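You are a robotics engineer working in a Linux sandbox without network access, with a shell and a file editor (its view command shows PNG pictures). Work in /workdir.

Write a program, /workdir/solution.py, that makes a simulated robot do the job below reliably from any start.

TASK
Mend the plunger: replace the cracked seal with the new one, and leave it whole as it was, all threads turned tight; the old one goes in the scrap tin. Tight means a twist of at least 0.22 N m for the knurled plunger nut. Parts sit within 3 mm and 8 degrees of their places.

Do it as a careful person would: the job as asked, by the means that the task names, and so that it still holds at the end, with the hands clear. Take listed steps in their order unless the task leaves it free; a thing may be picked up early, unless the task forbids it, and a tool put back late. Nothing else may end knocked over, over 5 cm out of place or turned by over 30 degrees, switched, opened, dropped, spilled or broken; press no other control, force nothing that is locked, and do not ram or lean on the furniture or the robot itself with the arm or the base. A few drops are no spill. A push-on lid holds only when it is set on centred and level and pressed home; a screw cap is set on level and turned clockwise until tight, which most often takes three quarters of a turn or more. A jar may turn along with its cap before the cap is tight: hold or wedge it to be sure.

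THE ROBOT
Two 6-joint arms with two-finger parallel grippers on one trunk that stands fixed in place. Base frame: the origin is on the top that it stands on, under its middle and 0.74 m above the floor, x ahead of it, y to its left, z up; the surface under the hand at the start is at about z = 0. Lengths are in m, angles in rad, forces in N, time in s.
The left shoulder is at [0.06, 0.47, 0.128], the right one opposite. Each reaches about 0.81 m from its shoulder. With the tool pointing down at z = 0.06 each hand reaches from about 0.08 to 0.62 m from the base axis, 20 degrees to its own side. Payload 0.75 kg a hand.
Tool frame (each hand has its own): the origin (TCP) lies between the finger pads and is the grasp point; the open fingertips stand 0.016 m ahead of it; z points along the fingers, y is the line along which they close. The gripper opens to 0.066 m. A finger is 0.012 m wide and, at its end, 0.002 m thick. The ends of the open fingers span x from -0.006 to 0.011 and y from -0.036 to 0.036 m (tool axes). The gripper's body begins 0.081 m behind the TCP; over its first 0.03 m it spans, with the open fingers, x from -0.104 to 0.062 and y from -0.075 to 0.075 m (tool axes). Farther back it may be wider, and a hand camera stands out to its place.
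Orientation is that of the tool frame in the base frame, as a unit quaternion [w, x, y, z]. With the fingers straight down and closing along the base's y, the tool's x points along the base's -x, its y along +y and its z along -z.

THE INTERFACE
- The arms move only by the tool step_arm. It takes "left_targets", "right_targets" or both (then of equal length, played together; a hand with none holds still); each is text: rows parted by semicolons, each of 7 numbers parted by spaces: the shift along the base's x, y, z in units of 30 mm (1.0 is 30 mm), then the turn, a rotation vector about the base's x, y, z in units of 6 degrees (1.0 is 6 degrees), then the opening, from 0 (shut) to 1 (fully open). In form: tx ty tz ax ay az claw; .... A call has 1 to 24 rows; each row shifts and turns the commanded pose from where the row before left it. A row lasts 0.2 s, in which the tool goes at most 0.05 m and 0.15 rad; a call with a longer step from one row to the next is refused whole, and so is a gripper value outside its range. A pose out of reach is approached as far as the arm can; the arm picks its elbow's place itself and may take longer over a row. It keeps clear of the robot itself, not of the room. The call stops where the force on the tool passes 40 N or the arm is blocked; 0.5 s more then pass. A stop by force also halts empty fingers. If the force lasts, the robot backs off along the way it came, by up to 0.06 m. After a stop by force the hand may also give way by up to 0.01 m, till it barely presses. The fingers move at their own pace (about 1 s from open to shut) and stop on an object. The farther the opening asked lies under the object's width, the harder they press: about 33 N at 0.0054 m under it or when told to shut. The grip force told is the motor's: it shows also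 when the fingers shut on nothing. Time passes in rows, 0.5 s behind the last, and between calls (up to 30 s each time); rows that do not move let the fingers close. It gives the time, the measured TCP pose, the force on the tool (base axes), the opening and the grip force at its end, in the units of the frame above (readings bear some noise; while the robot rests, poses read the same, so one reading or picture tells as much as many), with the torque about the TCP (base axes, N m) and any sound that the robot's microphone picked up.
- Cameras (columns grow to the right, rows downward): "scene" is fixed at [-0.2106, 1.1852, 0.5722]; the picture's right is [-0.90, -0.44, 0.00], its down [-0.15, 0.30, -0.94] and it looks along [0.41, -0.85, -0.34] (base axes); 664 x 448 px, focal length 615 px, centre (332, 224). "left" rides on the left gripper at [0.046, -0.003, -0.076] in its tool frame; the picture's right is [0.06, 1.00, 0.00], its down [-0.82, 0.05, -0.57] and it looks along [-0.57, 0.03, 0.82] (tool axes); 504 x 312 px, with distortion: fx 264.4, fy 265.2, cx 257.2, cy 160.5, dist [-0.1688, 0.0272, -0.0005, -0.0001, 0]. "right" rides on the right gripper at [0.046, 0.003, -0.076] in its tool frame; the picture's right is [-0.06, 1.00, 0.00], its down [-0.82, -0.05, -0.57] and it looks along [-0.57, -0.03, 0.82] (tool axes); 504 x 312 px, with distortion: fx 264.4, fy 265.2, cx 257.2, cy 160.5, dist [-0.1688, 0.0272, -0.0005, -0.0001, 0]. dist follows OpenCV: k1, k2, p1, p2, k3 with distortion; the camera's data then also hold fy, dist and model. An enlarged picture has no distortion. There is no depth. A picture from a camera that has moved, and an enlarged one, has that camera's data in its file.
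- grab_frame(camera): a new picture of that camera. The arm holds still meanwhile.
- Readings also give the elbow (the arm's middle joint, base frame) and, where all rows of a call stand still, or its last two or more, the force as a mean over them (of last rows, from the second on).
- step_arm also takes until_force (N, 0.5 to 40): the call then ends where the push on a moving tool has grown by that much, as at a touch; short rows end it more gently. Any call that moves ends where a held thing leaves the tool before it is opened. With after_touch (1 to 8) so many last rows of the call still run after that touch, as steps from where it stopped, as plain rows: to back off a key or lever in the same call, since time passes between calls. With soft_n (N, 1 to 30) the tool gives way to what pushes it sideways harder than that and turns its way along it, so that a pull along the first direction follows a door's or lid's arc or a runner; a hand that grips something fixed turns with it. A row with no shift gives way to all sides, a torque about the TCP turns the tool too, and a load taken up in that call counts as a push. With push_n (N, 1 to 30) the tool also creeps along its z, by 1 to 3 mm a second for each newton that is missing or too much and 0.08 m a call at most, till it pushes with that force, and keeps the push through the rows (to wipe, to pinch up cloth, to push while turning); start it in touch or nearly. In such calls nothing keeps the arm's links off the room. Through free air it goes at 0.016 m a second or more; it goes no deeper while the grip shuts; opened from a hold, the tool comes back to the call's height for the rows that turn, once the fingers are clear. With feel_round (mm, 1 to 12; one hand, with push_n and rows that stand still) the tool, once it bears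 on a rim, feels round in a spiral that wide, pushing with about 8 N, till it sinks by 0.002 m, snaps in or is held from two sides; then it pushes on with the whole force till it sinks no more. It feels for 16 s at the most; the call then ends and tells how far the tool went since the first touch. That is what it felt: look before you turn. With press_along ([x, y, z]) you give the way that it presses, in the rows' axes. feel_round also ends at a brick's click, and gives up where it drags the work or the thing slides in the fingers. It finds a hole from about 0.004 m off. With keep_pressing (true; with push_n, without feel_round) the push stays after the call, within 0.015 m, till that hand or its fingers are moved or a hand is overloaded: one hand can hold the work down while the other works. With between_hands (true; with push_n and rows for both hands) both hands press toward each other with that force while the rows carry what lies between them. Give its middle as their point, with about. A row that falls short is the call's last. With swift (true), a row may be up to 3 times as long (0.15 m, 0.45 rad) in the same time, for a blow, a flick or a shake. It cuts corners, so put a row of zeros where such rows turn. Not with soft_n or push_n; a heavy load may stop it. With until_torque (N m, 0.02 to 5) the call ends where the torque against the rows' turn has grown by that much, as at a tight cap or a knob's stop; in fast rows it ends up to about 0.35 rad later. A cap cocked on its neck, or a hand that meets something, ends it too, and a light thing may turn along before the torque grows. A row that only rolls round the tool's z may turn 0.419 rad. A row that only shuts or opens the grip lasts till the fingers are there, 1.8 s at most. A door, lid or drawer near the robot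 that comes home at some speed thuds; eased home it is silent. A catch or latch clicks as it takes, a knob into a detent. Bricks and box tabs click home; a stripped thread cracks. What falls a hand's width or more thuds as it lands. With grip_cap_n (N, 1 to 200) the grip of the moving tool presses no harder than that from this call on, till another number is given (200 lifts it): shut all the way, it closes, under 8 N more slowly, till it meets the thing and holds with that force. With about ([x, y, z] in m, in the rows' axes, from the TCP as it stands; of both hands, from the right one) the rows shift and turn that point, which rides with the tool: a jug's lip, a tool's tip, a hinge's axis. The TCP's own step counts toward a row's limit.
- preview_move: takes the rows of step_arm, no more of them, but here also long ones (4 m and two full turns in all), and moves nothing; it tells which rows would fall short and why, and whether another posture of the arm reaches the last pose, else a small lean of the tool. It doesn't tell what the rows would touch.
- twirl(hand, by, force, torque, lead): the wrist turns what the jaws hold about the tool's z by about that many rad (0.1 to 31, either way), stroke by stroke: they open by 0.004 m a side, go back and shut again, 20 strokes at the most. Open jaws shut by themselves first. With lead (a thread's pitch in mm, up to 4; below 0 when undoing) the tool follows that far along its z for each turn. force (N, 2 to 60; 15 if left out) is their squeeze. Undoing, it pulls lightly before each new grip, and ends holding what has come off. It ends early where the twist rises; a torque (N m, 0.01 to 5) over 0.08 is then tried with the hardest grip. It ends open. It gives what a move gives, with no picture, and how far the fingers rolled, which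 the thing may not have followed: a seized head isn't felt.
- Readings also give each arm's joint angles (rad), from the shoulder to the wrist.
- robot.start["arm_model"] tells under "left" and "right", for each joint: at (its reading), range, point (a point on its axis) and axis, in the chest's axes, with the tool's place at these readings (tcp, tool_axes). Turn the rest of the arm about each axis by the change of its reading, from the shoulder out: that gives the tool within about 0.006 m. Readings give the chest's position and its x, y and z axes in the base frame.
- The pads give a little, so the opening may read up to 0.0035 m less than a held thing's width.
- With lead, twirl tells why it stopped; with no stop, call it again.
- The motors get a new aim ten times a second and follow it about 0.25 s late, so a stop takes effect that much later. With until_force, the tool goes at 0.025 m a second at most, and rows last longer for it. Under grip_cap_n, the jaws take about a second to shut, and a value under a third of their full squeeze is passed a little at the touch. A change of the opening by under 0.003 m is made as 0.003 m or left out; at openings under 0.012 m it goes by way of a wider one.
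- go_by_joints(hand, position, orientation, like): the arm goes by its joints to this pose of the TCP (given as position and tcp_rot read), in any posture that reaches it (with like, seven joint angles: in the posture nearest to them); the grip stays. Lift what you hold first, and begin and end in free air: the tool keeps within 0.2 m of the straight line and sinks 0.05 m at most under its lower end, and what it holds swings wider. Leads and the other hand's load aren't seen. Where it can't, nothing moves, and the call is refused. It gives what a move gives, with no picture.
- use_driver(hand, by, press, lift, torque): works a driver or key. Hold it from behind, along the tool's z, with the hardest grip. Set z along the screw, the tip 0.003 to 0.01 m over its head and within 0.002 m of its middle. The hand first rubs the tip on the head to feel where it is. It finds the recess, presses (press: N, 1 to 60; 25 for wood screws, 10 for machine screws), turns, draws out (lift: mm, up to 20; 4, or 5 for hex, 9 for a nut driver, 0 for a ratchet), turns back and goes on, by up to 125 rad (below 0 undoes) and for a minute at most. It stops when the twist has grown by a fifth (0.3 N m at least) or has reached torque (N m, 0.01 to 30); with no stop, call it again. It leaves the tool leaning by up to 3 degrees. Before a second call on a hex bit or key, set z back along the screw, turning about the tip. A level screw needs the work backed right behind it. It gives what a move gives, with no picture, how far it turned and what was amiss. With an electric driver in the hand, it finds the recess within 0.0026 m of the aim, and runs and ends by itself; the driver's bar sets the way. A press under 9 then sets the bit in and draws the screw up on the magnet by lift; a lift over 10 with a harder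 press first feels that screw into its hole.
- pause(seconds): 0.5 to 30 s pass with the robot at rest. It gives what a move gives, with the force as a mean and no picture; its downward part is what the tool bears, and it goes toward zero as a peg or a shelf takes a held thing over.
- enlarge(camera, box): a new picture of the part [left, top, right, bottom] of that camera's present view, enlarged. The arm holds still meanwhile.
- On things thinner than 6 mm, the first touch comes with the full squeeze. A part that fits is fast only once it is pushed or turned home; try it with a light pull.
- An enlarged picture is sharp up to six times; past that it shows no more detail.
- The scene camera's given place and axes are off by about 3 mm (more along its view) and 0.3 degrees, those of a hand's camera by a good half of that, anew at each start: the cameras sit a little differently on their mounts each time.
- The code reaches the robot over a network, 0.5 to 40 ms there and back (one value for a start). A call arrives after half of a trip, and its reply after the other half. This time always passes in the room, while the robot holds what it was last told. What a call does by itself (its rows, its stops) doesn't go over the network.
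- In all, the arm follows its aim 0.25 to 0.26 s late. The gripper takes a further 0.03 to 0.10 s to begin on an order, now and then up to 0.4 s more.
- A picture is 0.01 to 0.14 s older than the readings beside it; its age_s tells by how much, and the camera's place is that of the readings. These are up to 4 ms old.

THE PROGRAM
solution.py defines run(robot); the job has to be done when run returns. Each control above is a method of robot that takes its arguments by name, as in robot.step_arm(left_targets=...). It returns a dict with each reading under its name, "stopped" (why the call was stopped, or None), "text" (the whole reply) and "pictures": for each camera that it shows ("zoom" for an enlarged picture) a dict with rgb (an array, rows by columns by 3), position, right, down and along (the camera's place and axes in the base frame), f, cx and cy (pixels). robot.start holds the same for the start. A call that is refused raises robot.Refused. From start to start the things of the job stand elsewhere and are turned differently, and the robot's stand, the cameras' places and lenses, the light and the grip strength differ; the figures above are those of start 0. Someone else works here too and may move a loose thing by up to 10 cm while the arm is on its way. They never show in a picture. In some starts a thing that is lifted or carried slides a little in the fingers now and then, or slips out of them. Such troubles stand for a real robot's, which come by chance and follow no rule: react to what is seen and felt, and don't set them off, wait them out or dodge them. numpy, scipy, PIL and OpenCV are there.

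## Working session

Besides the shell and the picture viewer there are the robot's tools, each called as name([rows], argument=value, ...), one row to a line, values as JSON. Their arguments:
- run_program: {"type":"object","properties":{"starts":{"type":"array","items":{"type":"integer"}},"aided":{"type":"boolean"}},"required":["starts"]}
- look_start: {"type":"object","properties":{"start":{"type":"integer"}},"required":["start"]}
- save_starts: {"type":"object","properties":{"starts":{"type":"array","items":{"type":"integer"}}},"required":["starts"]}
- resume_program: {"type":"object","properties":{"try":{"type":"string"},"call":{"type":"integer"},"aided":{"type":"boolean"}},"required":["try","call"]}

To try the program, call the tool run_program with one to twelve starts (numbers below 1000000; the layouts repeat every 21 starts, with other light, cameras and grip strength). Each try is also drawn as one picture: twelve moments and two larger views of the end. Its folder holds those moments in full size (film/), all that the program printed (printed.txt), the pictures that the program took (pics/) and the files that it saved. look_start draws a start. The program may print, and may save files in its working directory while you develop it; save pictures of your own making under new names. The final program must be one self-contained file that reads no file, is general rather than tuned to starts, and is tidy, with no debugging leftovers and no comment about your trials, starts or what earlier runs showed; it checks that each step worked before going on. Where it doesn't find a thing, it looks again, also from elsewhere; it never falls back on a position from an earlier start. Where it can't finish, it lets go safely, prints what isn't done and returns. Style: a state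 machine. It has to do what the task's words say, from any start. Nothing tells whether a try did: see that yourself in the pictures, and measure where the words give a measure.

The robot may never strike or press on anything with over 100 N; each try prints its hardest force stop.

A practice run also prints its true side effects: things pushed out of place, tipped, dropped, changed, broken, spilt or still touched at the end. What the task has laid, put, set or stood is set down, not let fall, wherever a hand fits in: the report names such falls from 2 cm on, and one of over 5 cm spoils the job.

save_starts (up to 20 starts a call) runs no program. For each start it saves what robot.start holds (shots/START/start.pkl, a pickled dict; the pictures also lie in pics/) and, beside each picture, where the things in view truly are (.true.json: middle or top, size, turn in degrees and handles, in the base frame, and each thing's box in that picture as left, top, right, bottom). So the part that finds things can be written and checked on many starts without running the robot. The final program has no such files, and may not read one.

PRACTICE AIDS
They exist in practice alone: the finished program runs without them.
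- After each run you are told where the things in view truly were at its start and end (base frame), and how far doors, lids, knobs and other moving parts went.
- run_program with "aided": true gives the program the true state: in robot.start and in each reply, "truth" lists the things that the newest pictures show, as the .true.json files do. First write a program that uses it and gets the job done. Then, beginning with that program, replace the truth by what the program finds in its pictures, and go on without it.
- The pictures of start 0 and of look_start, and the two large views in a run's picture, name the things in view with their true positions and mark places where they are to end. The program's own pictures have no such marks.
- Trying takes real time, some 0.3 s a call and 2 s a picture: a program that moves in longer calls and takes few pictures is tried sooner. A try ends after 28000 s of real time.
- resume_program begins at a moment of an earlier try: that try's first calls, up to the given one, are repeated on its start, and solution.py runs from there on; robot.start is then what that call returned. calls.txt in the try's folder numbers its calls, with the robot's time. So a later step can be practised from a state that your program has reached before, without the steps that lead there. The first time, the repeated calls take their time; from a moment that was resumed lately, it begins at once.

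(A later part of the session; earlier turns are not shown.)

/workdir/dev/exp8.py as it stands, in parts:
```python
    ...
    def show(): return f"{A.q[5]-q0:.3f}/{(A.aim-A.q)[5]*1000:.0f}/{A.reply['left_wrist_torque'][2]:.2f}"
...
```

View /tmp/show2.png

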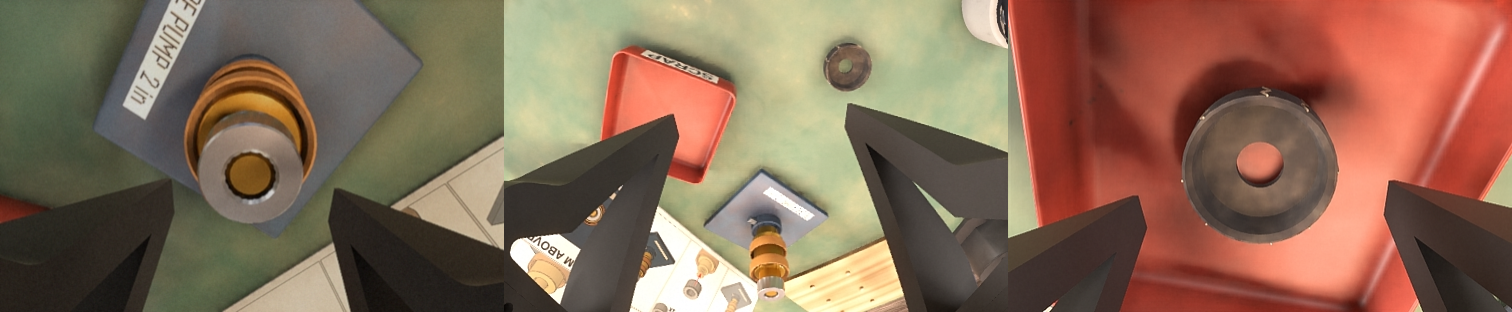

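View /tmp/show.png

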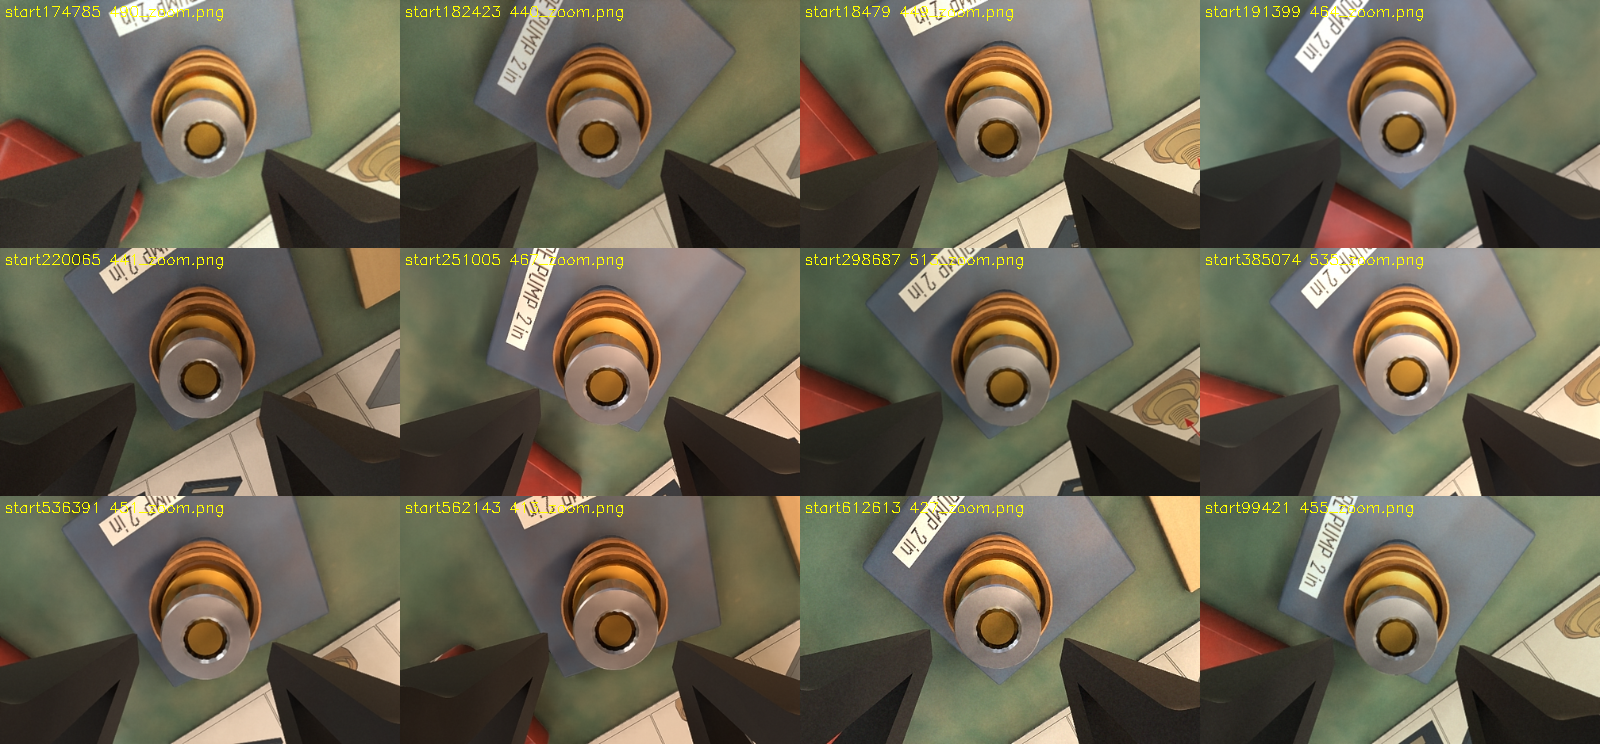

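run_program(starts=[2866,7731,288678,296975,228669,229546,398570,432083,274153,742538,282244,250440])

```text
start 2866: the program ran to its end; ended at 533 s after 445 calls; force stops 0; side effects: none; picture: runs/026_start2866/film.png
truly, at the start (base frame, m): plunger stand middle [0.394, 0.141, 0.065], turned -86.0 degrees; seal middle [0.322, 0.287, 0.017], turned -2.0 degrees; brass spacer middle [0.394, 0.141, 0.073], turned -86.0 degrees; seal middle [0.394, 0.141, 0.094], turned -86.0 degrees; brass follower middle [0.394, 0.141, 0.102], turned -86.0 degrees; knurled plunger nut middle [0.394, 0.141, 0.123], turned -86.0 degrees; cracked seal middle [0.394, 0.141, 0.064], turned -86.0 degrees; scrap tin top [0.399, -0.036, 0.004], turned -101.0 degrees; scrap tin middle [0.399, -0.036, 0.018], turned -101.0 degrees; plunger parts board middle [0.333, 0.39, 0.008], turned -90.0 degrees; plunger leaflet middle [0.591, 0.029, 0.133], turned -90.0 degrees
truly, at the end (base frame, m): plunger stand middle [0.394, 0.141, 0.065], turned -86.0 degrees; seal middle [0.394, 0.141, 0.064], turned 18.0 degrees; brass spacer middle [0.395, 0.141, 0.073], turned -88.0 degrees; seal middle [0.395, 0.141, 0.094], turned -88.0 degrees; brass follower middle [0.394, 0.141, 0.102], turned -102.0 degrees; knurled plunger nut middle [0.394, 0.141, 0.123], turned -32.0 degrees; cracked seal middle [0.399, -0.034, 0.012], turned -60.0 degrees; scrap tin top [0.399, -0.036, 0.004], turned -101.0 degrees; plunger parts board middle [0.333, 0.39, 0.008], turned -90.0 degrees; brown shorts middle [0.311, -0.482, 0.032], its own corners (two of the hem, then the upper outer ends) [[0.268, -0.443, 0.001], [0.288, -0.55, 0.001], [0.316, -0.561, 0.023], [0.225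, -0.45, 0.001]], the middle of its top edge [0.324, -0.562, 0.051], 21% lying open; scrap tin middle [0.399, -0.036, 0.018], turned -101.0 degrees
Setback in thread_on: stopped in row 4 (left hand): the held thing left the tool; the commanded pose is now the measured one
Done: the new seal is in, the nut is tight and the cracked seal lies in the tin.

start 7731: the program ran to its end; ended at 526 s after 479 calls; force stops 0; side effects: none; picture: runs/026_start7731/film.png
truly, at the start (base frame, m): plunger stand middle [0.403, 0.125, 0.065], turned -84.0 degrees; seal middle [0.389, 0.424, 0.017], turned 136.0 degrees; brass spacer middle [0.403, 0.125, 0.073], turned -84.0 degrees; seal middle [0.403, 0.125, 0.094], turned -84.0 degrees; brass follower middle [0.403, 0.125, 0.102], turned -84.0 degrees; knurled plunger nut middle [0.403, 0.125, 0.123], turned -84.0 degrees; cracked seal middle [0.403, 0.125, 0.064], turned -84.0 degrees; scrap tin top [0.355, -0.09, 0.004], turned -96.0 degrees; scrap tin middle [0.355, -0.09, 0.018], turned -96.0 degrees; plunger parts board middle [0.333, 0.39, 0.008], turned -90.0 degrees; plunger leaflet middle [0.615, 0.129, 0.133], turned -91.0 degrees
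truly, at the end (base frame, m): plunger stand middle [0.403, 0.125, 0.065], turned -85.0 degrees; seal middle [0.403, 0.125, 0.064], turned 153.0 degrees; brass spacer middle [0.402, 0.125, 0.073], turned -94.0 degrees; seal middle [0.402, 0.125, 0.094], turned -116.0 degrees; brass follower middle [0.403, 0.125, 0.102], turned -100.0 degrees; knurled plunger nut middle [0.403, 0.125, 0.123], turned 120.0 degrees; cracked seal middle [0.356, -0.088, 0.012], turned -60.0 degrees; scrap tin top [0.355, -0.09, 0.004], turned -96.0 degrees; plunger parts board middle [0.333, 0.39, 0.008], turned -90.0 degrees; brown shorts middle [0.311, -0.482, 0.032], its own corners (two of the hem, then the upper outer ends) [[0.268, -0.443, 0.001], [0.288, -0.55, 0.001], [0.316, -0.561, 0.023], [0.225, -0.45, 0.001]], the middle of its top edge [0.325, -0.562, 0.051], 21% lying open; scrap tin middle [0.355, -0.09, 0.018], turned -96.0 degrees
Done: the new seal is in, the nut is tight and the cracked seal lies in the tin.

start 288678: the program ran to its end; ended at 502 s after 453 calls; force stops 0; side effects: none; picture: runs/026_start288678/film.png
truly, at the start (base frame, m): plunger stand middle [0.381, 0.123, 0.065], turned -97.0 degrees; seal middle [0.367, 0.441, 0.017], turned -112.0 degrees; brass spacer middle [0.381, 0.123, 0.073], turned -97.0 degrees; seal middle [0.381, 0.123, 0.094], turned -97.0 degrees; brass follower middle [0.381, 0.123, 0.102], turned -97.0 degrees; knurled plunger nut middle [0.381, 0.123, 0.123], turned -97.0 degrees; cracked seal middle [0.381, 0.123, 0.064], turned -97.0 degrees; scrap tin top [0.353, -0.104, 0.004], turned -84.0 degrees; scrap tin middle [0.353, -0.104, 0.018], turned -84.0 degrees; plunger parts board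 middle [0.333, 0.39, 0.008], turned -90.0 degrees; plunger leaflet middle [0.617, 0.125, 0.133], turned -89.0 degrees
truly, at the end (base frame, m): plunger stand middle [0.381, 0.123, 0.065], turned -97.0 degrees; seal middle [0.381, 0.123, 0.064], turned -94.0 degrees; brass spacer middle [0.381, 0.123, 0.073], turned -127.0 degrees; seal middle [0.381, 0.123, 0.094], turned -98.0 degrees; brass follower middle [0.381, 0.122, 0.102], turned -114.0 degrees; knurled plunger nut middle [0.381, 0.123, 0.123], turned -71.0 degrees; cracked seal middle [0.354, -0.102, 0.012], turned -79.0 degrees; scrap tin top [0.353, -0.104, 0.004], turned -84.0 degrees; plunger parts board middle [0.333, 0.39, 0.008], turned -90.0 degrees; brown shorts middle [0.311, -0.482, 0.032], its own corners (two of the hem, then the upper outer ends) [[0.268, -0.443, 0.001], [0.288, -0.55, 0.001], [0.316, -0.561, 0.023], [0.225, -0.45, 0.001]], the middle of its top edge [0.325, -0.562, 0.051], 21% lying open; scrap tin middle [0.353, -0.104, 0.018], turned -84.0 degrees
Done: the new seal is in, the nut is tight and the cracked seal lies in the tin.

start 296975: the program ran to its end; ended at 771 s after 566 calls; force stops 0; side effects: none; picture: runs/026_start296975/film.png
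truly, at the start (base frame, m): plunger stand middle [0.383, 0.099, 0.065], turned -71.0 degrees; seal middle [0.406, 0.372, 0.017], turned 20.0 degrees; brass spacer middle [0.383, 0.099, 0.073], turned -71.0 degrees; seal middle [0.383, 0.099, 0.094], turned -71.0 degrees; brass follower middle [0.383, 0.099, 0.102], turned -71.0 degrees; knurled plunger nut middle [0.383, 0.099, 0.123], turned -71.0 degrees; cracked seal middle [0.383, 0.099, 0.064], turned -71.0 degrees; scrap tin top [0.4, -0.089, 0.004], turned -108.0 degrees; scrap tin middle [0.4, -0.089, 0.018], turned -108.0 degrees; plunger parts board middle [0.335, 0.397, 0.008], turned -90.0 degrees; plunger leaflet middle [0.613, 0.12, 0.133], turned -90.0 degrees
truly, at the end (base frame, m): plunger stand middle [0.382, 0.099, 0.065], turned -71.0 degrees; seal middle [0.383, 0.099, 0.094], turned -90.0 degrees; brass follower middle [0.382, 0.099, 0.102], turned -62.0 degrees; knurled plunger nut middle [0.382, 0.099, 0.123], turned -93.0 degrees; cracked seal middle [0.401, -0.089, 0.012], turned -37.0 degrees; scrap tin top [0.4, -0.089, 0.004], turned -108.0 degrees; plunger parts board middle [0.335, 0.397, 0.008], turned -90.0 degrees; brown shorts middle [0.311, -0.482, 0.032], its own corners (two of the hem, then the upper outer ends) [[0.268, -0.443, 0.001], [0.288, -0.55, 0.001], [0.316, -0.561, 0.023], [0.225, -0.45, 0.001]], the middle of its top edge [0.324, -0.562, 0.051], 21% lying open; scrap tin middle [0.4, -0.089, 0.018], turned -108.0 degrees
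Setback in put_aside: stopped in row 7 (left hand): the held thing left the tool; the commanded pose is now the measured one
Setback in thread_on: stopped in row 7 (left hand): the held thing left the tool; the commanded pose is now the measured one
Done: the new seal is in, the nut is tight and the cracked seal lies in the tin.

start 228669: the program ran to its end; ended at 501 s after 445 calls; force stops 0; side effects: none; picture: runs/026_start228669/film.png
truly, at the start (base frame, m): plunger stand middle [0.397, 0.113, 0.065], turned -64.0 degrees; seal middle [0.325, 0.449, 0.017], turned 119.0 degrees; brass spacer middle [0.397, 0.113, 0.073], turned -64.0 degrees; seal middle [0.397, 0.113, 0.094], turned -64.0 degrees; brass follower middle [0.397, 0.113, 0.102], turned -64.0 degrees; knurled plunger nut middle [0.397, 0.113, 0.123], turned -64.0 degrees; cracked seal middle [0.397, 0.113, 0.064], turned -64.0 degrees; scrap tin top [0.381, -0.098, 0.004], turned -115.0 degrees; scrap tin middle [0.381, -0.098, 0.018], turned -115.0 degrees; plunger parts board middle [0.333, 0.39, 0.008], turned -90.0 degrees; plunger leaflet middle [0.621, 0.088, 0.133], turned -90.0 degrees
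truly, at the end (base frame, m): plunger stand middle [0.397, 0.114, 0.065], turned -64.0 degrees; seal middle [0.397, 0.113, 0.064], turned 137.0 degrees; brass spacer middle [0.397, 0.114, 0.073], turned -77.0 degrees; seal middle [0.397, 0.114, 0.094], turned -62.0 degrees; brass follower middle [0.397, 0.114, 0.102], turned -80.0 degrees; knurled plunger nut middle [0.397, 0.114, 0.123], turned 107.0 degrees; cracked seal middle [0.381, -0.096, 0.012], turned -38.0 degrees; scrap tin top [0.381, -0.098, 0.004], turned -115.0 degrees; plunger parts board middle [0.333, 0.39, 0.008], turned -90.0 degrees; brown shorts middle [0.311, -0.482, 0.032], its own corners (two of the hem, then the upper outer ends) [[0.268, -0.443, 0.001], [0.288, -0.55, 0.001], [0.316, -0.561, 0.023], [0.225, -0.45, 0.001]], the middle of its top edge [0.324, -0.562, 0.051], 21% lying open; scrap tin middle [0.381, -0.098, 0.018], turned -115.0 degrees; filter bowl middle [0.321, 0.485, -0.162], turned -90.0 degrees
Done: the new seal is in, the nut is tight and the cracked seal lies in the tin.

start 229546: the program ran to its end; ended at 473 s after 404 calls; force stops 0; side effects: none; picture: runs/026_start229546/film.png
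truly, at the start (base frame, m): plunger stand middle [0.377, 0.131, 0.065], turned -109.0 degrees; seal middle [0.325, 0.399, 0.017], turned 32.0 degrees; brass spacer middle [0.377, 0.131, 0.073], turned -109.0 degrees; seal middle [0.377, 0.131, 0.094], turned -109.0 degrees; brass follower middle [0.377, 0.131, 0.102], turned -109.0 degrees; knurled plunger nut middle [0.377, 0.131, 0.123], turned -109.0 degrees; cracked seal middle [0.377, 0.131, 0.064], turned -109.0 degrees; scrap tin top [0.4, -0.066, 0.004], turned -73.0 degrees; brown shorts middle [0.311, -0.482, 0.032], its own corners (two of the hem, then the upper outer ends) [[0.268, -0.443, 0.001], [0.288, -0.55, 0.001], [0.316, -0.561, 0.023], [0.225, -0.45, 0.001]], the middle of its top edge [0.324, -0.562, 0.051], 21% lying open; plunger parts board middle [0.334, 0.391, 0.008], turned -90.0 degrees; plunger leaflet middle [0.621, 0.125, 0.133], turned -90.0 degrees; scrap tin middle [0.4, -0.066, 0.018], turned -73.0 degrees
truly, at the end (base frame, m): plunger stand middle [0.377, 0.131, 0.065], turned -109.0 degrees; seal middle [0.377, 0.131, 0.064], turned 59.0 degrees; brass spacer middle [0.377, 0.131, 0.073], turned -140.0 degrees; seal middle [0.377, 0.131, 0.094], turned -110.0 degrees; brass follower middle [0.377, 0.131, 0.102], turned -126.0 degrees; knurled plunger nut middle [0.377, 0.131, 0.123], turned -68.0 degrees; cracked seal middle [0.401, -0.066, 0.012], turned -84.0 degrees; scrap tin top [0.4, -0.066, 0.004], turned -73.0 degrees; plunger parts board middle [0.334, 0.391, 0.008], turned -90.0 degrees; brown shorts middle [0.311, -0.482, 0.032], its own corners (two of the hem, then the upper outer ends) [[0.268, -0.443, 0.001], [0.288, -0.55, 0.001], [0.316, -0.561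, 0.023], [0.225, -0.45, 0.001]], the middle of its top edge [0.324, -0.562, 0.051], 21% lying open; scrap tin middle [0.4, -0.066, 0.018], turned -73.0 degrees
Done: the new seal is in, the nut is tight and the cracked seal lies in the tin.

start 398570: the program ran to its end; ended at 521 s after 458 calls; force stops 1, the hardest at 40 N; side effects: none; picture: runs/026_start398570/film.png
truly, at the start (base frame, m): plunger stand middle [0.389, 0.151, 0.065], turned -128.0 degrees; seal middle [0.337, 0.481, 0.017], turned -147.0 degrees; brass spacer middle [0.389, 0.151, 0.073], turned -128.0 degrees; seal middle [0.389, 0.151, 0.094], turned -128.0 degrees; brass follower middle [0.389, 0.151, 0.102], turned -128.0 degrees; knurled plunger nut middle [0.389, 0.151, 0.123], turned -128.0 degrees; cracked seal middle [0.389, 0.151, 0.064], turned -128.0 degrees; scrap tin top [0.384, -0.037, 0.004], turned -94.0 degrees; scrap tin middle [0.384, -0.037, 0.018], turned -94.0 degrees; plunger parts board middle [0.333, 0.44, 0.008], turned -90.0 degrees; plunger leaflet middle [0.619, 0.168, 0.133], turned -90.0 degrees
truly, at the end (base frame, m): plunger stand middle [0.389, 0.151, 0.065], turned -128.0 degrees; seal middle [0.39, 0.15, 0.064], turned -122.0 degrees; brass spacer middle [0.389, 0.151, 0.073], turned -145.0 degrees; seal middle [0.39, 0.151, 0.094], turned -145.0 degrees; brass follower middle [0.389, 0.15, 0.102], turned -144.0 degrees; knurled plunger nut middle [0.389, 0.151, 0.123], turned 122.0 degrees; cracked seal middle [0.385, -0.036, 0.012], turned -101.0 degrees; scrap tin top [0.384, -0.037, 0.004], turned -94.0 degrees; plunger parts board middle [0.333, 0.44, 0.008], turned -90.0 degrees; brown shorts middle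 [0.311, -0.432, 0.032], its own corners (two of the hem, then the upper outer ends) [[0.268, -0.393, 0.001], [0.288, -0.5, 0.001], [0.316, -0.511, 0.023], [0.225, -0.4, 0.001]], the middle of its top edge [0.325, -0.512, 0.051], 21% lying open; scrap tin middle [0.384, -0.037, 0.018], turned -94.0 degrees; plunger leaflet middle [0.619, 0.168, 0.133], turned -90.0 degrees
Setback in thread_on: stopped in row 4 (left hand): the force on the tool passed its limit at 40 N (the readings are from after the stop); the commanded pose is now the measured one
Done: the new seal is in, the nut is tight and the cracked seal lies in the tin.

start 432083: the program ran to its end; ended at 490 s after 416 calls; force stops 0; side effects: none; picture: runs/026_start432083/film.png
truly, at the start (base frame, m): plunger stand middle [0.387, 0.137, 0.065], turned -89.0 degrees; seal middle [0.327, 0.451, 0.017], turned -153.0 degrees; brass spacer middle [0.387, 0.137, 0.073], turned -89.0 degrees; seal middle [0.387, 0.137, 0.094], turned -89.0 degrees; brass follower middle [0.387, 0.137, 0.102], turned -89.0 degrees; knurled plunger nut middle [0.387, 0.137, 0.123], turned -89.0 degrees; cracked seal middle [0.387, 0.137, 0.064], turned -89.0 degrees; scrap tin top [0.359, -0.07, 0.004], turned -111.0 degrees; scrap tin middle [0.359, -0.07, 0.018], turned -111.0 degrees; plunger parts board middle [0.33, 0.394, 0.008], turned -90.0 degrees; plunger leaflet middle [0.613, 0.124, 0.133], turned -91.0 degrees
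truly, at the end (base frame, m): plunger stand middle [0.387, 0.137, 0.065], turned -89.0 degrees; seal middle [0.387, 0.138, 0.064], turned -144.0 degrees; brass spacer middle [0.387, 0.137, 0.073], turned -121.0 degrees; seal middle [0.387, 0.137, 0.094], turned -91.0 degrees; brass follower middle [0.388, 0.138, 0.102], turned -107.0 degrees; knurled plunger nut middle [0.387, 0.137, 0.123], turned -38.0 degrees; cracked seal middle [0.363, -0.069, 0.012], turned -53.0 degrees; scrap tin top [0.359, -0.07, 0.004], turned -111.0 degrees; plunger parts board middle [0.33, 0.394, 0.008], turned -90.0 degrees; brown shorts middle [0.311, -0.482, 0.032], its own corners (two of the hem, then the upper outer ends) [[0.268, -0.443, 0.001], [0.288, -0.55, 0.001], [0.316, -0.561, 0.023], [0.225, -0.45, 0.001]], the middle of its top edge [0.325, -0.562, 0.051], 21% lying open; scrap tin middle [0.359, -0.07, 0.018], turned -111.0 degrees; filter bowl middle [0.321, 0.485, -0.162], turned -90.0 degrees
Done: the new seal is in, the nut is tight and the cracked seal lies in the tin.

start 274153: the program ran to its end; ended at 531 s after 459 calls; force stops 0; side effects: none; picture: runs/026_start274153/film.png
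truly, at the start (base frame, m): plunger stand middle [0.388, 0.066, 0.065], turned -73.0 degrees; seal middle [0.324, 0.281, 0.017], turned 95.0 degrees; brass spacer middle [0.388, 0.066, 0.073], turned -73.0 degrees; seal middle [0.388, 0.066, 0.094], turned -73.0 degrees; brass follower middle [0.388, 0.066, 0.102], turned -73.0 degrees; knurled plunger nut middle [0.388, 0.066, 0.123], turned -73.0 degrees; cracked seal middle [0.388, 0.066, 0.064], turned -73.0 degrees; scrap tin top [0.341, -0.141, 0.004], turned -70.0 degrees; scrap tin middle [0.341, -0.141, 0.018], turned -70.0 degrees; plunger parts board middle [0.333, 0.34, 0.008], turned -90.0 degrees; plunger leaflet middle [0.618, 0.073, 0.133], turned -88.0 degrees
truly, at the end (base frame, m): plunger stand middle [0.388, 0.066, 0.065], turned -73.0 degrees; seal middle [0.388, 0.065, 0.064], turned 117.0 degrees; brass spacer middle [0.388, 0.065, 0.073], turned -88.0 degrees; seal middle [0.388, 0.065, 0.094], turned -88.0 degrees; brass follower middle [0.388, 0.065, 0.102], turned -71.0 degrees; knurled plunger nut middle [0.388, 0.066, 0.123], turned 104.0 degrees; cracked seal middle [0.341, -0.139, 0.012], turned -48.0 degrees; scrap tin top [0.341, -0.141, 0.004], turned -70.0 degrees; plunger parts board middle [0.333, 0.34, 0.008], turned -90.0 degrees; brown shorts middle [0.311, -0.532, 0.032], its own corners (two of the hem, then the upper outer ends) [[0.268, -0.493, 0.001], [0.288, -0.6, 0.001], [0.316, -0.611, 0.023], [0.225, -0.5, 0.001]], the middle of its top edge [0.324, -0.612, 0.051], 21% lying open; scrap tin middle [0.341, -0.141, 0.018], turned -70.0 degrees; filter bowl middle [0.321, 0.435, -0.162], turned -90.0 degrees
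Done: the new seal is in, the nut is tight and the cracked seal lies in the tin.

start 742538: the program ran to its end; ended at 530 s after 438 calls; force stops 0; side effects: none; picture: runs/026_start742538/film.png
truly, at the start (base frame, m): plunger stand middle [0.409, 0.186, 0.065], turned -106.0 degrees; seal middle [0.443, 0.551, 0.017], turned -164.0 degrees; brass spacer middle [0.409, 0.186, 0.073], turned -106.0 degrees; seal middle [0.409, 0.186, 0.094], turned -106.0 degrees; brass follower middle [0.409, 0.186, 0.102], turned -106.0 degrees; knurled plunger nut middle [0.409, 0.186, 0.123], turned -106.0 degrees; cracked seal middle [0.409, 0.186, 0.064], turned -106.0 degrees; scrap tin top [0.332, 0.006, 0.004], turned -101.0 degrees; brown shorts middle [0.311, -0.382, 0.032], its own corners (two of the hem, then the upper outer ends) [[0.268, -0.343, 0.001], [0.288, -0.45, 0.001], [0.316, -0.461, 0.023], [0.225, -0.35, 0.001]], the middle of its top edge [0.324, -0.462, 0.051], 21% lying open; plunger leaflet middle [0.613, 0.22, 0.133], turned -90.0 degrees; scrap tin middle [0.332, 0.006, 0.018], turned -101.0 degrees; plunger parts board middle [0.333, 0.517, 0.008], turned -90.0 degrees
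truly, at the end (base frame, m): plunger stand middle [0.409, 0.186, 0.065], turned -106.0 degrees; seal middle [0.41, 0.186, 0.064], turned -143.0 degrees; brass spacer middle [0.409, 0.185, 0.073], turned -136.0 degrees; seal middle [0.409, 0.185, 0.094], turned -108.0 degrees; brass follower middle [0.409, 0.186, 0.102], turned -122.0 degrees; knurled plunger nut middle [0.409, 0.186, 0.123], turned 74.0 degrees; cracked seal middle [0.334, 0.011, 0.012], turned -77.0 degrees; scrap tin top [0.332, 0.006, 0.004], turned -101.0 degrees; plunger parts board middle [0.333, 0.517, 0.008], turned -90.0 degrees; brown shorts middle [0.311, -0.382, 0.032], its own corners (two of the hem, then the upper outer ends) [[0.268, -0.343, 0.001], [0.288, -0.45, 0.001], [0.316, -0.461, 0.023], [0.225, -0.35, 0.001]], the middle of its top edge [0.324, -0.462, 0.051], 21% lying open; plunger leaflet middle [0.613, 0.22, 0.133], turned -90.0 degrees; scrap tin middle [0.332, 0.006, 0.018], turned -101.0 degrees
truly, parts that move: jar sealer switch turns from 0 (shut) to 50 (open) degrees: -0 at the start, -0 to -0 on the way, -0 at the end
Done: the new seal is in, the nut is tight and the cracked seal lies in the tin.

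start 282244: the program ran to its end; ended at 519 s after 449 calls; force stops 0; side effects: none; picture: runs/026_start282244/film.png
truly, at the start (base frame, m): plunger stand middle [0.397, 0.11, 0.065], turned -98.0 degrees; seal middle [0.393, 0.371, 0.017], turned 90.0 degrees; brass spacer middle [0.397, 0.11, 0.073], turned -98.0 degrees; seal middle [0.397, 0.11, 0.094], turned -98.0 degrees; brass follower middle [0.397, 0.11, 0.102], turned -98.0 degrees; knurled plunger nut middle [0.397, 0.11, 0.123], turned -98.0 degrees; cracked seal middle [0.397, 0.11, 0.064], turned -98.0 degrees; scrap tin top [0.341, -0.084, 0.004], turned -70.0 degrees; scrap tin middle [0.341, -0.084, 0.018], turned -70.0 degrees; plunger parts board middle [0.325, 0.382, 0.008], turned -93.0 degrees; plunger leaflet middle [0.61, 0.114, 0.133], turned -91.0 degrees
truly, at the end (base frame, m): plunger stand middle [0.396, 0.109, 0.065], turned -98.0 degrees; seal middle [0.397, 0.109, 0.064], turned 116.0 degrees; brass spacer middle [0.396, 0.11, 0.073], turned -124.0 degrees; seal middle [0.397, 0.109, 0.094], turned -97.0 degrees; brass follower middle [0.397, 0.11, 0.102], turned -114.0 degrees; knurled plunger nut middle [0.396, 0.109, 0.123], turned -10.0 degrees; cracked seal middle [0.343, -0.085, 0.012], turned -80.0 degrees; scrap tin top [0.341, -0.084, 0.004], turned -70.0 degrees; plunger parts board middle [0.325, 0.382, 0.008], turned -93.0 degrees; brown shorts middle [0.311, -0.482, 0.032], its own corners (two of the hem, then the upper outer ends) [[0.268, -0.443, 0.001], [0.288, -0.55, 0.001], [0.316, -0.561, 0.023], [0.225, -0.45, 0.001]], the middle of its top edge [0.325, -0.562, 0.051], 21% lying open; scrap tin middle [0.341, -0.084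, 0.018], turned -70.0 degrees; filter bowl middle [0.321, 0.485, -0.162], turned -90.0 degrees
Done: the new seal is in, the nut is tight and the cracked seal lies in the tin.

start 250440: the program ran to its end; ended at 568 s after 480 calls; force stops 1, the hardest at 40 N; side effects: none; picture: runs/026_start250440/film.png
truly, at the start (base frame, m): plunger stand middle [0.399, 0.144, 0.065], turned -107.0 degrees; seal middle [0.383, 0.35, 0.017], turned 178.0 degrees; brass spacer middle [0.399, 0.144, 0.073], turned -107.0 degrees; seal middle [0.399, 0.144, 0.094], turned -107.0 degrees; brass follower middle [0.399, 0.144, 0.102], turned -107.0 degrees; knurled plunger nut middle [0.399, 0.144, 0.123], turned -107.0 degrees; cracked seal middle [0.399, 0.144, 0.064], turned -107.0 degrees; scrap tin top [0.424, -0.061, 0.004], turned -98.0 degrees; scrap tin middle [0.424, -0.061, 0.018], turned -98.0 degrees; plunger parts board middle [0.333, 0.39, 0.008], turned -90.0 degrees; plunger leaflet middle [0.621, 0.097, 0.133], turned -90.0 degrees
truly, at the end (base frame, m): plunger stand middle [0.393, 0.142, 0.065], turned -111.0 degrees; seal middle [0.393, 0.142, 0.064], turned -164.0 degrees; brass spacer middle [0.393, 0.142, 0.073], turned -91.0 degrees; seal middle [0.393, 0.142, 0.094], turned -142.0 degrees; brass follower middle [0.393, 0.142, 0.102], turned -133.0 degrees; knurled plunger nut middle [0.393, 0.142, 0.123], turned -34.0 degrees; cracked seal middle [0.424, -0.06, 0.012], turned -59.0 degrees; scrap tin top [0.424, -0.061, 0.004], turned -98.0 degrees; plunger parts board middle [0.333, 0.39, 0.008], turned -90.0 degrees; brown shorts middle [0.311, -0.482, 0.032], its own corners (two of the hem, then the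 upper outer ends) [[0.268, -0.443, 0.001], [0.288, -0.55, 0.001], [0.316, -0.561, 0.023], [0.225, -0.45, 0.001]], the middle of its top edge [0.325, -0.562, 0.051], 21% lying open; scrap tin middle [0.424, -0.061, 0.018], turned -98.0 degrees
Setback in thread_on: stopped in row 6 (left hand): the held thing left the tool; the commanded pose is now the measured one
Done: the new seal is in, the nut is tight and the cracked seal lies in the tin.
```

```bash
cd /workdir; for s in 296975 398570 250440; do echo == $s; ls runs/026_start$s; ls runs/026_start$s/pics | grep png | sort -n | tr '\n' ' '; echo; grep -v "step_arm$\|enlarge$\|grab_frame$" runs/026_start$s/calls.txt; done
```

```text
== 296975
calls.txt
film
film.png
pics
printed.txt
solution.py
000_left.png 000_right.png 000_scene.png 003_left.png 006_left.png 008_left.png 009_zoom.png 012_zoom.png 015_zoom.png 017_left.png 020_zoom.png 023_zoom.png 034_zoom.png 045_zoom.png 054_zoom.png 062_zoom.png 073_zoom.png 083_zoom.png 091_zoom.png 100_zoom.png 105_zoom.png 111_zoom.png 115_zoom.png 136_left.png 137_zoom.png 141_zoom.png 144_zoom.png 146_zoom.png 152_zoom.png 154_zoom.png 162_zoom.png 165_zoom.png 175_zoom.png 182_zoom.png 185_zoom.png 194_zoom.png 201_zoom.png 204_zoom.png 212_zoom.png 218_zoom.png 221_zoom.png 226_zoom.png 228_zoom.png 234_zoom.png 241_zoom.png 243_zoom.png 248_zoom.png 251_zoom.png 257_zoom.png 262_zoom.png 269_zoom.png 273_zoom.png 277_zoom.png 279_zoom.png 285_zoom.png 292_zoom.png 295_zoom.png 301_zoom.png 303_zoom.png 313_zoom.png 319_zoom.png 322_zoom.png 332_zoom.png 341_left.png 344_left.png 346_left.png 348_left.png 349_zoom.png 352_left.png 353_zoom.png 356_zoom.png 358_left.png 359_zoom.png 363_right.png 365_right.png 366_zoom.png 369_left.png 370_zoom.png 374_zoom.png 376_zoom.png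 378_left.png 380_left.png 382_left.png 383_zoom.png 386_left.png 387_zoom.png 390_zoom.png 392_left.png 393_zoom.png 394_zoom.png 395_zoom.png 398_left.png 399_zoom.png 401_zoom.png 403_zoom.png 405_left.png 407_left.png 409_left.png 410_zoom.png 413_left.png 414_zoom.png 417_zoom.png 419_zoom.png 421_left.png 423_left.png 424_zoom.png 427_left.png 428_zoom.png 430_left.png 431_zoom.png 434_zoom.png 436_zoom.png 442_zoom.png 445_zoom.png 452_zoom.png 454_zoom.png 459_zoom.png 461_zoom.png 469_zoom.png 471_zoom.png 478_zoom.png 482_zoom.png 495_zoom.png 507_zoom.png 517_zoom.png 528_zoom.png 558_zoom.png 600_zoom.png 603_zoom.png 609_zoom.png 611_right.png 618_zoom.png 
1 2.0 s go_by_joints
2 3.3 s go_by_joints
105 144.0 s pause
110 150.3 s go_by_joints
295 361.9 s pause
300 368.2 s go_by_joints
== 398570
calls.txt
film
film.png
pics
printed.txt
solution.py
000_left.png 000_right.png 000_scene.png 003_left.png 006_left.png 008_left.png 009_zoom.png 012_zoom.png 015_zoom.png 018_zoom.png 028_zoom.png 040_zoom.png 050_zoom.png 059_zoom.png 071_zoom.png 078_zoom.png 084_zoom.png 089_zoom.png 094_zoom.png 100_zoom.png 104_zoom.png 114_zoom.png 121_zoom.png 125_zoom.png 135_zoom.png 142_zoom.png 145_zoom.png 157_zoom.png 163_zoom.png 167_zoom.png 176_zoom.png 182_zoom.png 186_zoom.png 191_zoom.png 194_zoom.png 198_zoom.png 205_zoom.png 208_zoom.png 215_zoom.png 217_zoom.png 225_zoom.png 231_zoom.png 234_zoom.png 240_zoom.png 242_zoom.png 248_zoom.png 256_zoom.png 259_zoom.png 265_zoom.png 268_zoom.png 277_zoom.png 285_zoom.png 294_zoom.png 300_zoom.png 303_zoom.png 308_zoom.png 311_zoom.png 320_zoom.png 328_zoom.png 330_zoom.png 339_zoom.png 350_zoom.png 352_zoom.png 355_zoom.png 365_zoom.png 374_zoom.png 382_zoom.png 393_zoom.png 407_zoom.png 439_zoom.png 483_zoom.png 487_right.png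 489_zoom.png 494_zoom.png 496_right.png 502_zoom.png 
1 2.3 s go_by_joints
2 3.6 s go_by_joints
304 351.1 s pause
309 358.3 s go_by_joints
== 250440
calls.txt
film
film.png
pics
printed.txt
solution.py
000_left.png 000_right.png 000_scene.png 003_left.png 006_left.png 008_left.png 009_zoom.png 012_zoom.png 015_zoom.png 018_zoom.png 026_zoom.png 034_zoom.png 042_zoom.png 048_zoom.png 057_zoom.png 070_zoom.png 082_zoom.png 089_zoom.png 094_zoom.png 101_zoom.png 105_zoom.png 115_zoom.png 122_zoom.png 125_zoom.png 136_zoom.png 142_zoom.png 146_zoom.png 156_zoom.png 162_zoom.png 166_zoom.png 174_zoom.png 180_zoom.png 184_zoom.png 189_zoom.png 191_zoom.png 200_zoom.png 206_zoom.png 210_zoom.png 216_zoom.png 226_left.png 227_zoom.png 231_zoom.png 233_zoom.png 238_zoom.png 240_zoom.png 244_zoom.png 250_zoom.png 253_zoom.png 259_zoom.png 261_zoom.png 270_zoom.png 278_zoom.png 281_zoom.png 287_zoom.png 289_zoom.png 297_zoom.png 304_zoom.png 307_zoom.png 315_zoom.png 317_zoom.png 320_zoom.png 322_zoom.png 333_zoom.png 339_zoom.png 346_zoom.png 349_zoom.png 353_zoom.png 355_zoom.png 364_zoom.png 366_zoom.png 378_zoom.png 382_zoom.png 394_zoom.png 406_zoom.png 417_zoom.png 428_zoom.png 446_zoom.png 489_zoom.png 505_zoom.png 508_right.png 510_zoom.png 516_zoom.png 518_right.png 525_zoom.png 
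1 2.0 s go_by_joints
2 3.3 s go_by_joints
188 244.4 s pause
193 251.6 s go_by_joints
```

```bash
cd /workdir; cat > /tmp/sheet.py <<'E'
import sys,cv2,glob,numpy as np
d=sys.argv[1]; lo,hi=int(sys.argv[2]),int(sys.argv[3]); cols=int(sys.argv[4]) if len(sys.argv)>4 else 4
ps=sorted(p for p in glob.glob(f'/workdir/runs/{d}/pics/*.png') if lo<=int(p.split('/')[-1][:3])<=hi)
w=1600//cols; T=[]
for p in ps:
    im=cv2.resize(cv2.imread(p),(w,int(w*.62)),interpolation=cv2.INTER_AREA); cv2.putText(im,p.split('/')[-1][:-4],(4,16),0,0.5,(0,255,255),1); T.append(im)
while len(T)%cols: T.append(T[0]*0)
cv2.imwrite(sys.argv[5] if len(sys.argv)>5 else '/tmp/show.png',np.vstack([np.hstack(T[i:i+cols]) for i in range(0,len(T),cols)]))
E
python3 /tmp/sheet.py 026_start296975 313 442 7; python3 /tmp/sheet.py 026_start296975 558 618 3 /tmp/show2.png
```

```text
(no output)
```

View /tmp/show.png

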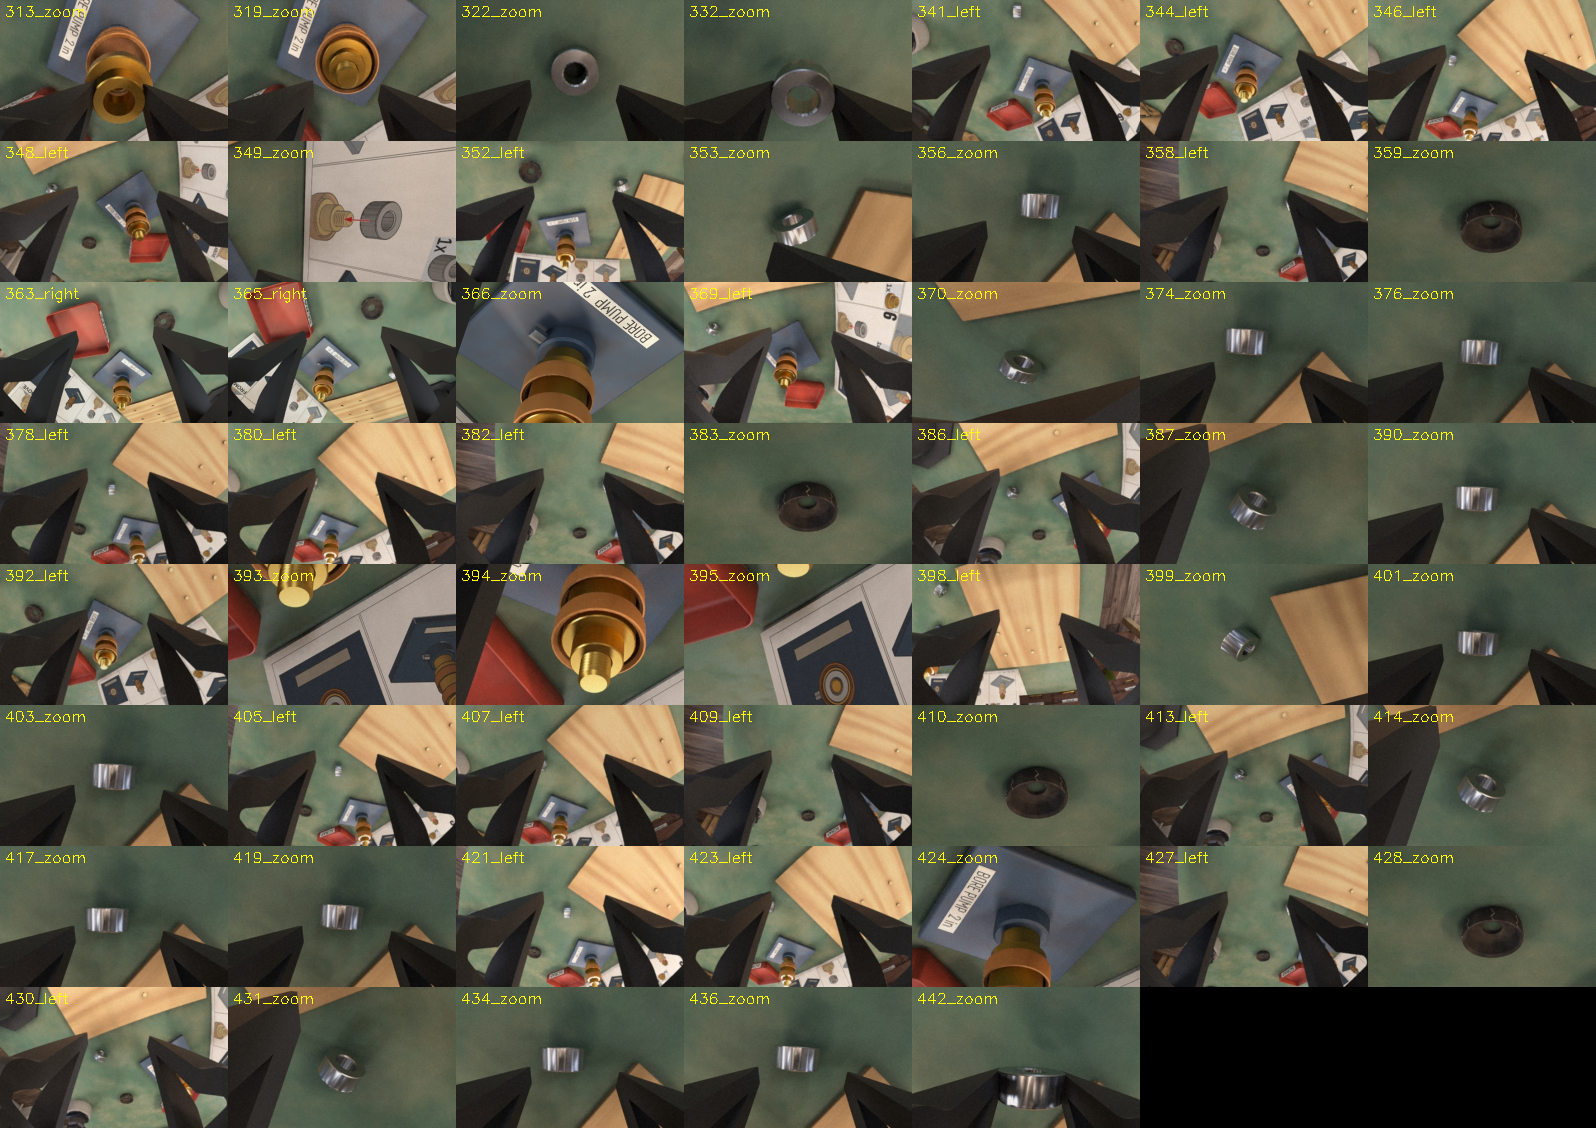

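View /tmp/show2.png

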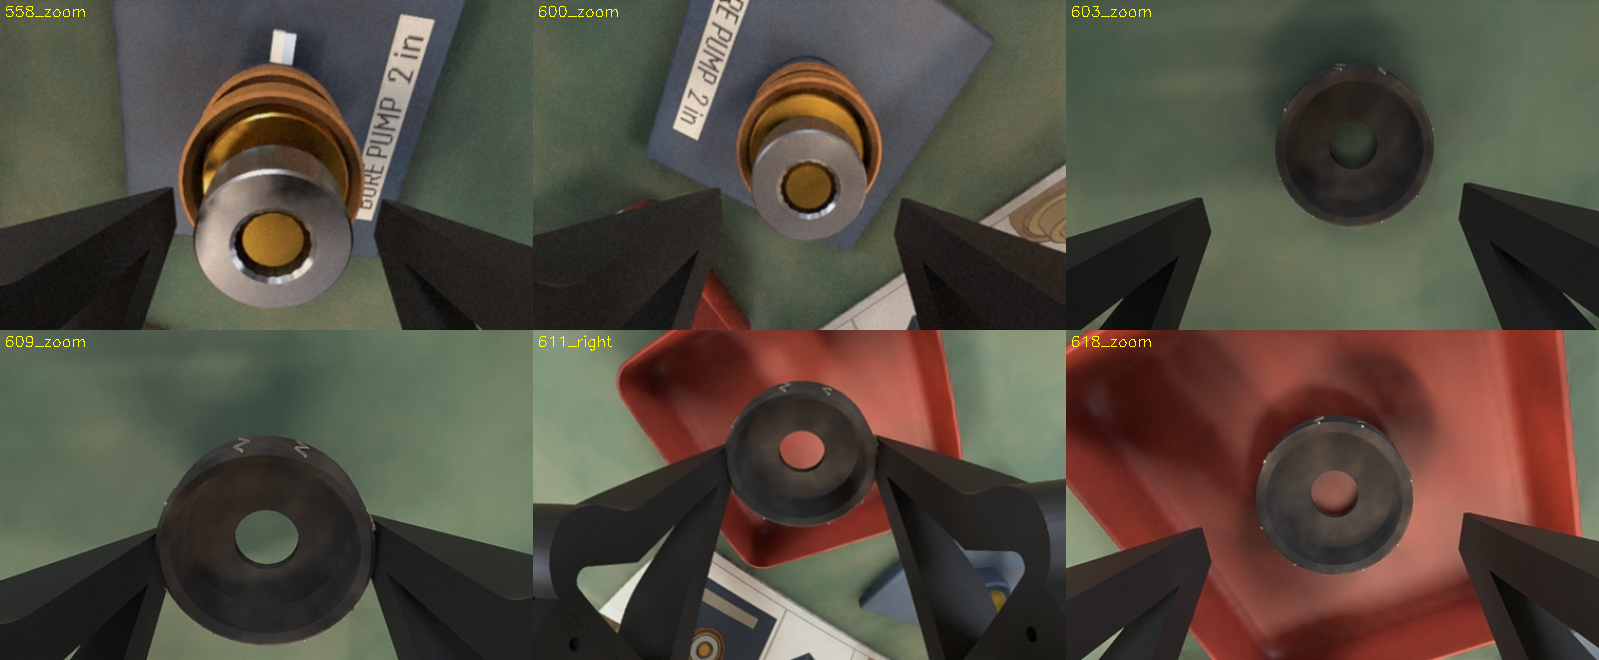

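```bash
cd /workdir; python3 /tmp/sheet.py 026_start398570 303 365 5; python3 /tmp/sheet.py 026_start250440 346 508 5 /tmp/show2.png; sed -n 296,312p runs/026_start398570/calls.txt; sed -n 330,345p runs/026_start398570/calls.txt
```

```text
296 340.2 s step_arm
297 340.9 s step_arm
298 341.9 s step_arm
299 346.2 s step_arm
300 347.3 s step_arm
301 347.3 s enlarge
302 348.4 s step_arm
303 349.6 s step_arm
304 351.1 s pause
305 352.3 s step_arm
306 353.4 s step_arm
307 355.1 s step_arm
308 357.0 s step_arm
309 358.3 s go_by_joints
310 361.6 s step_arm
311 361.7 s enlarge
312 362.6 s step_arm
330 384.6 s step_arm
331 385.5 s step_arm
332 386.2 s step_arm
333 389.7 s step_arm
334 389.7 s enlarge
335 390.9 s step_arm
336 391.7 s step_arm
337 395.0 s step_arm
338 395.7 s step_arm
339 396.6 s step_arm
340 397.5 s step_arm
341 400.9 s step_arm
342 400.9 s enlarge
343 401.7 s step_arm
344 402.4 s step_arm
345 403.6 s step_arm
```

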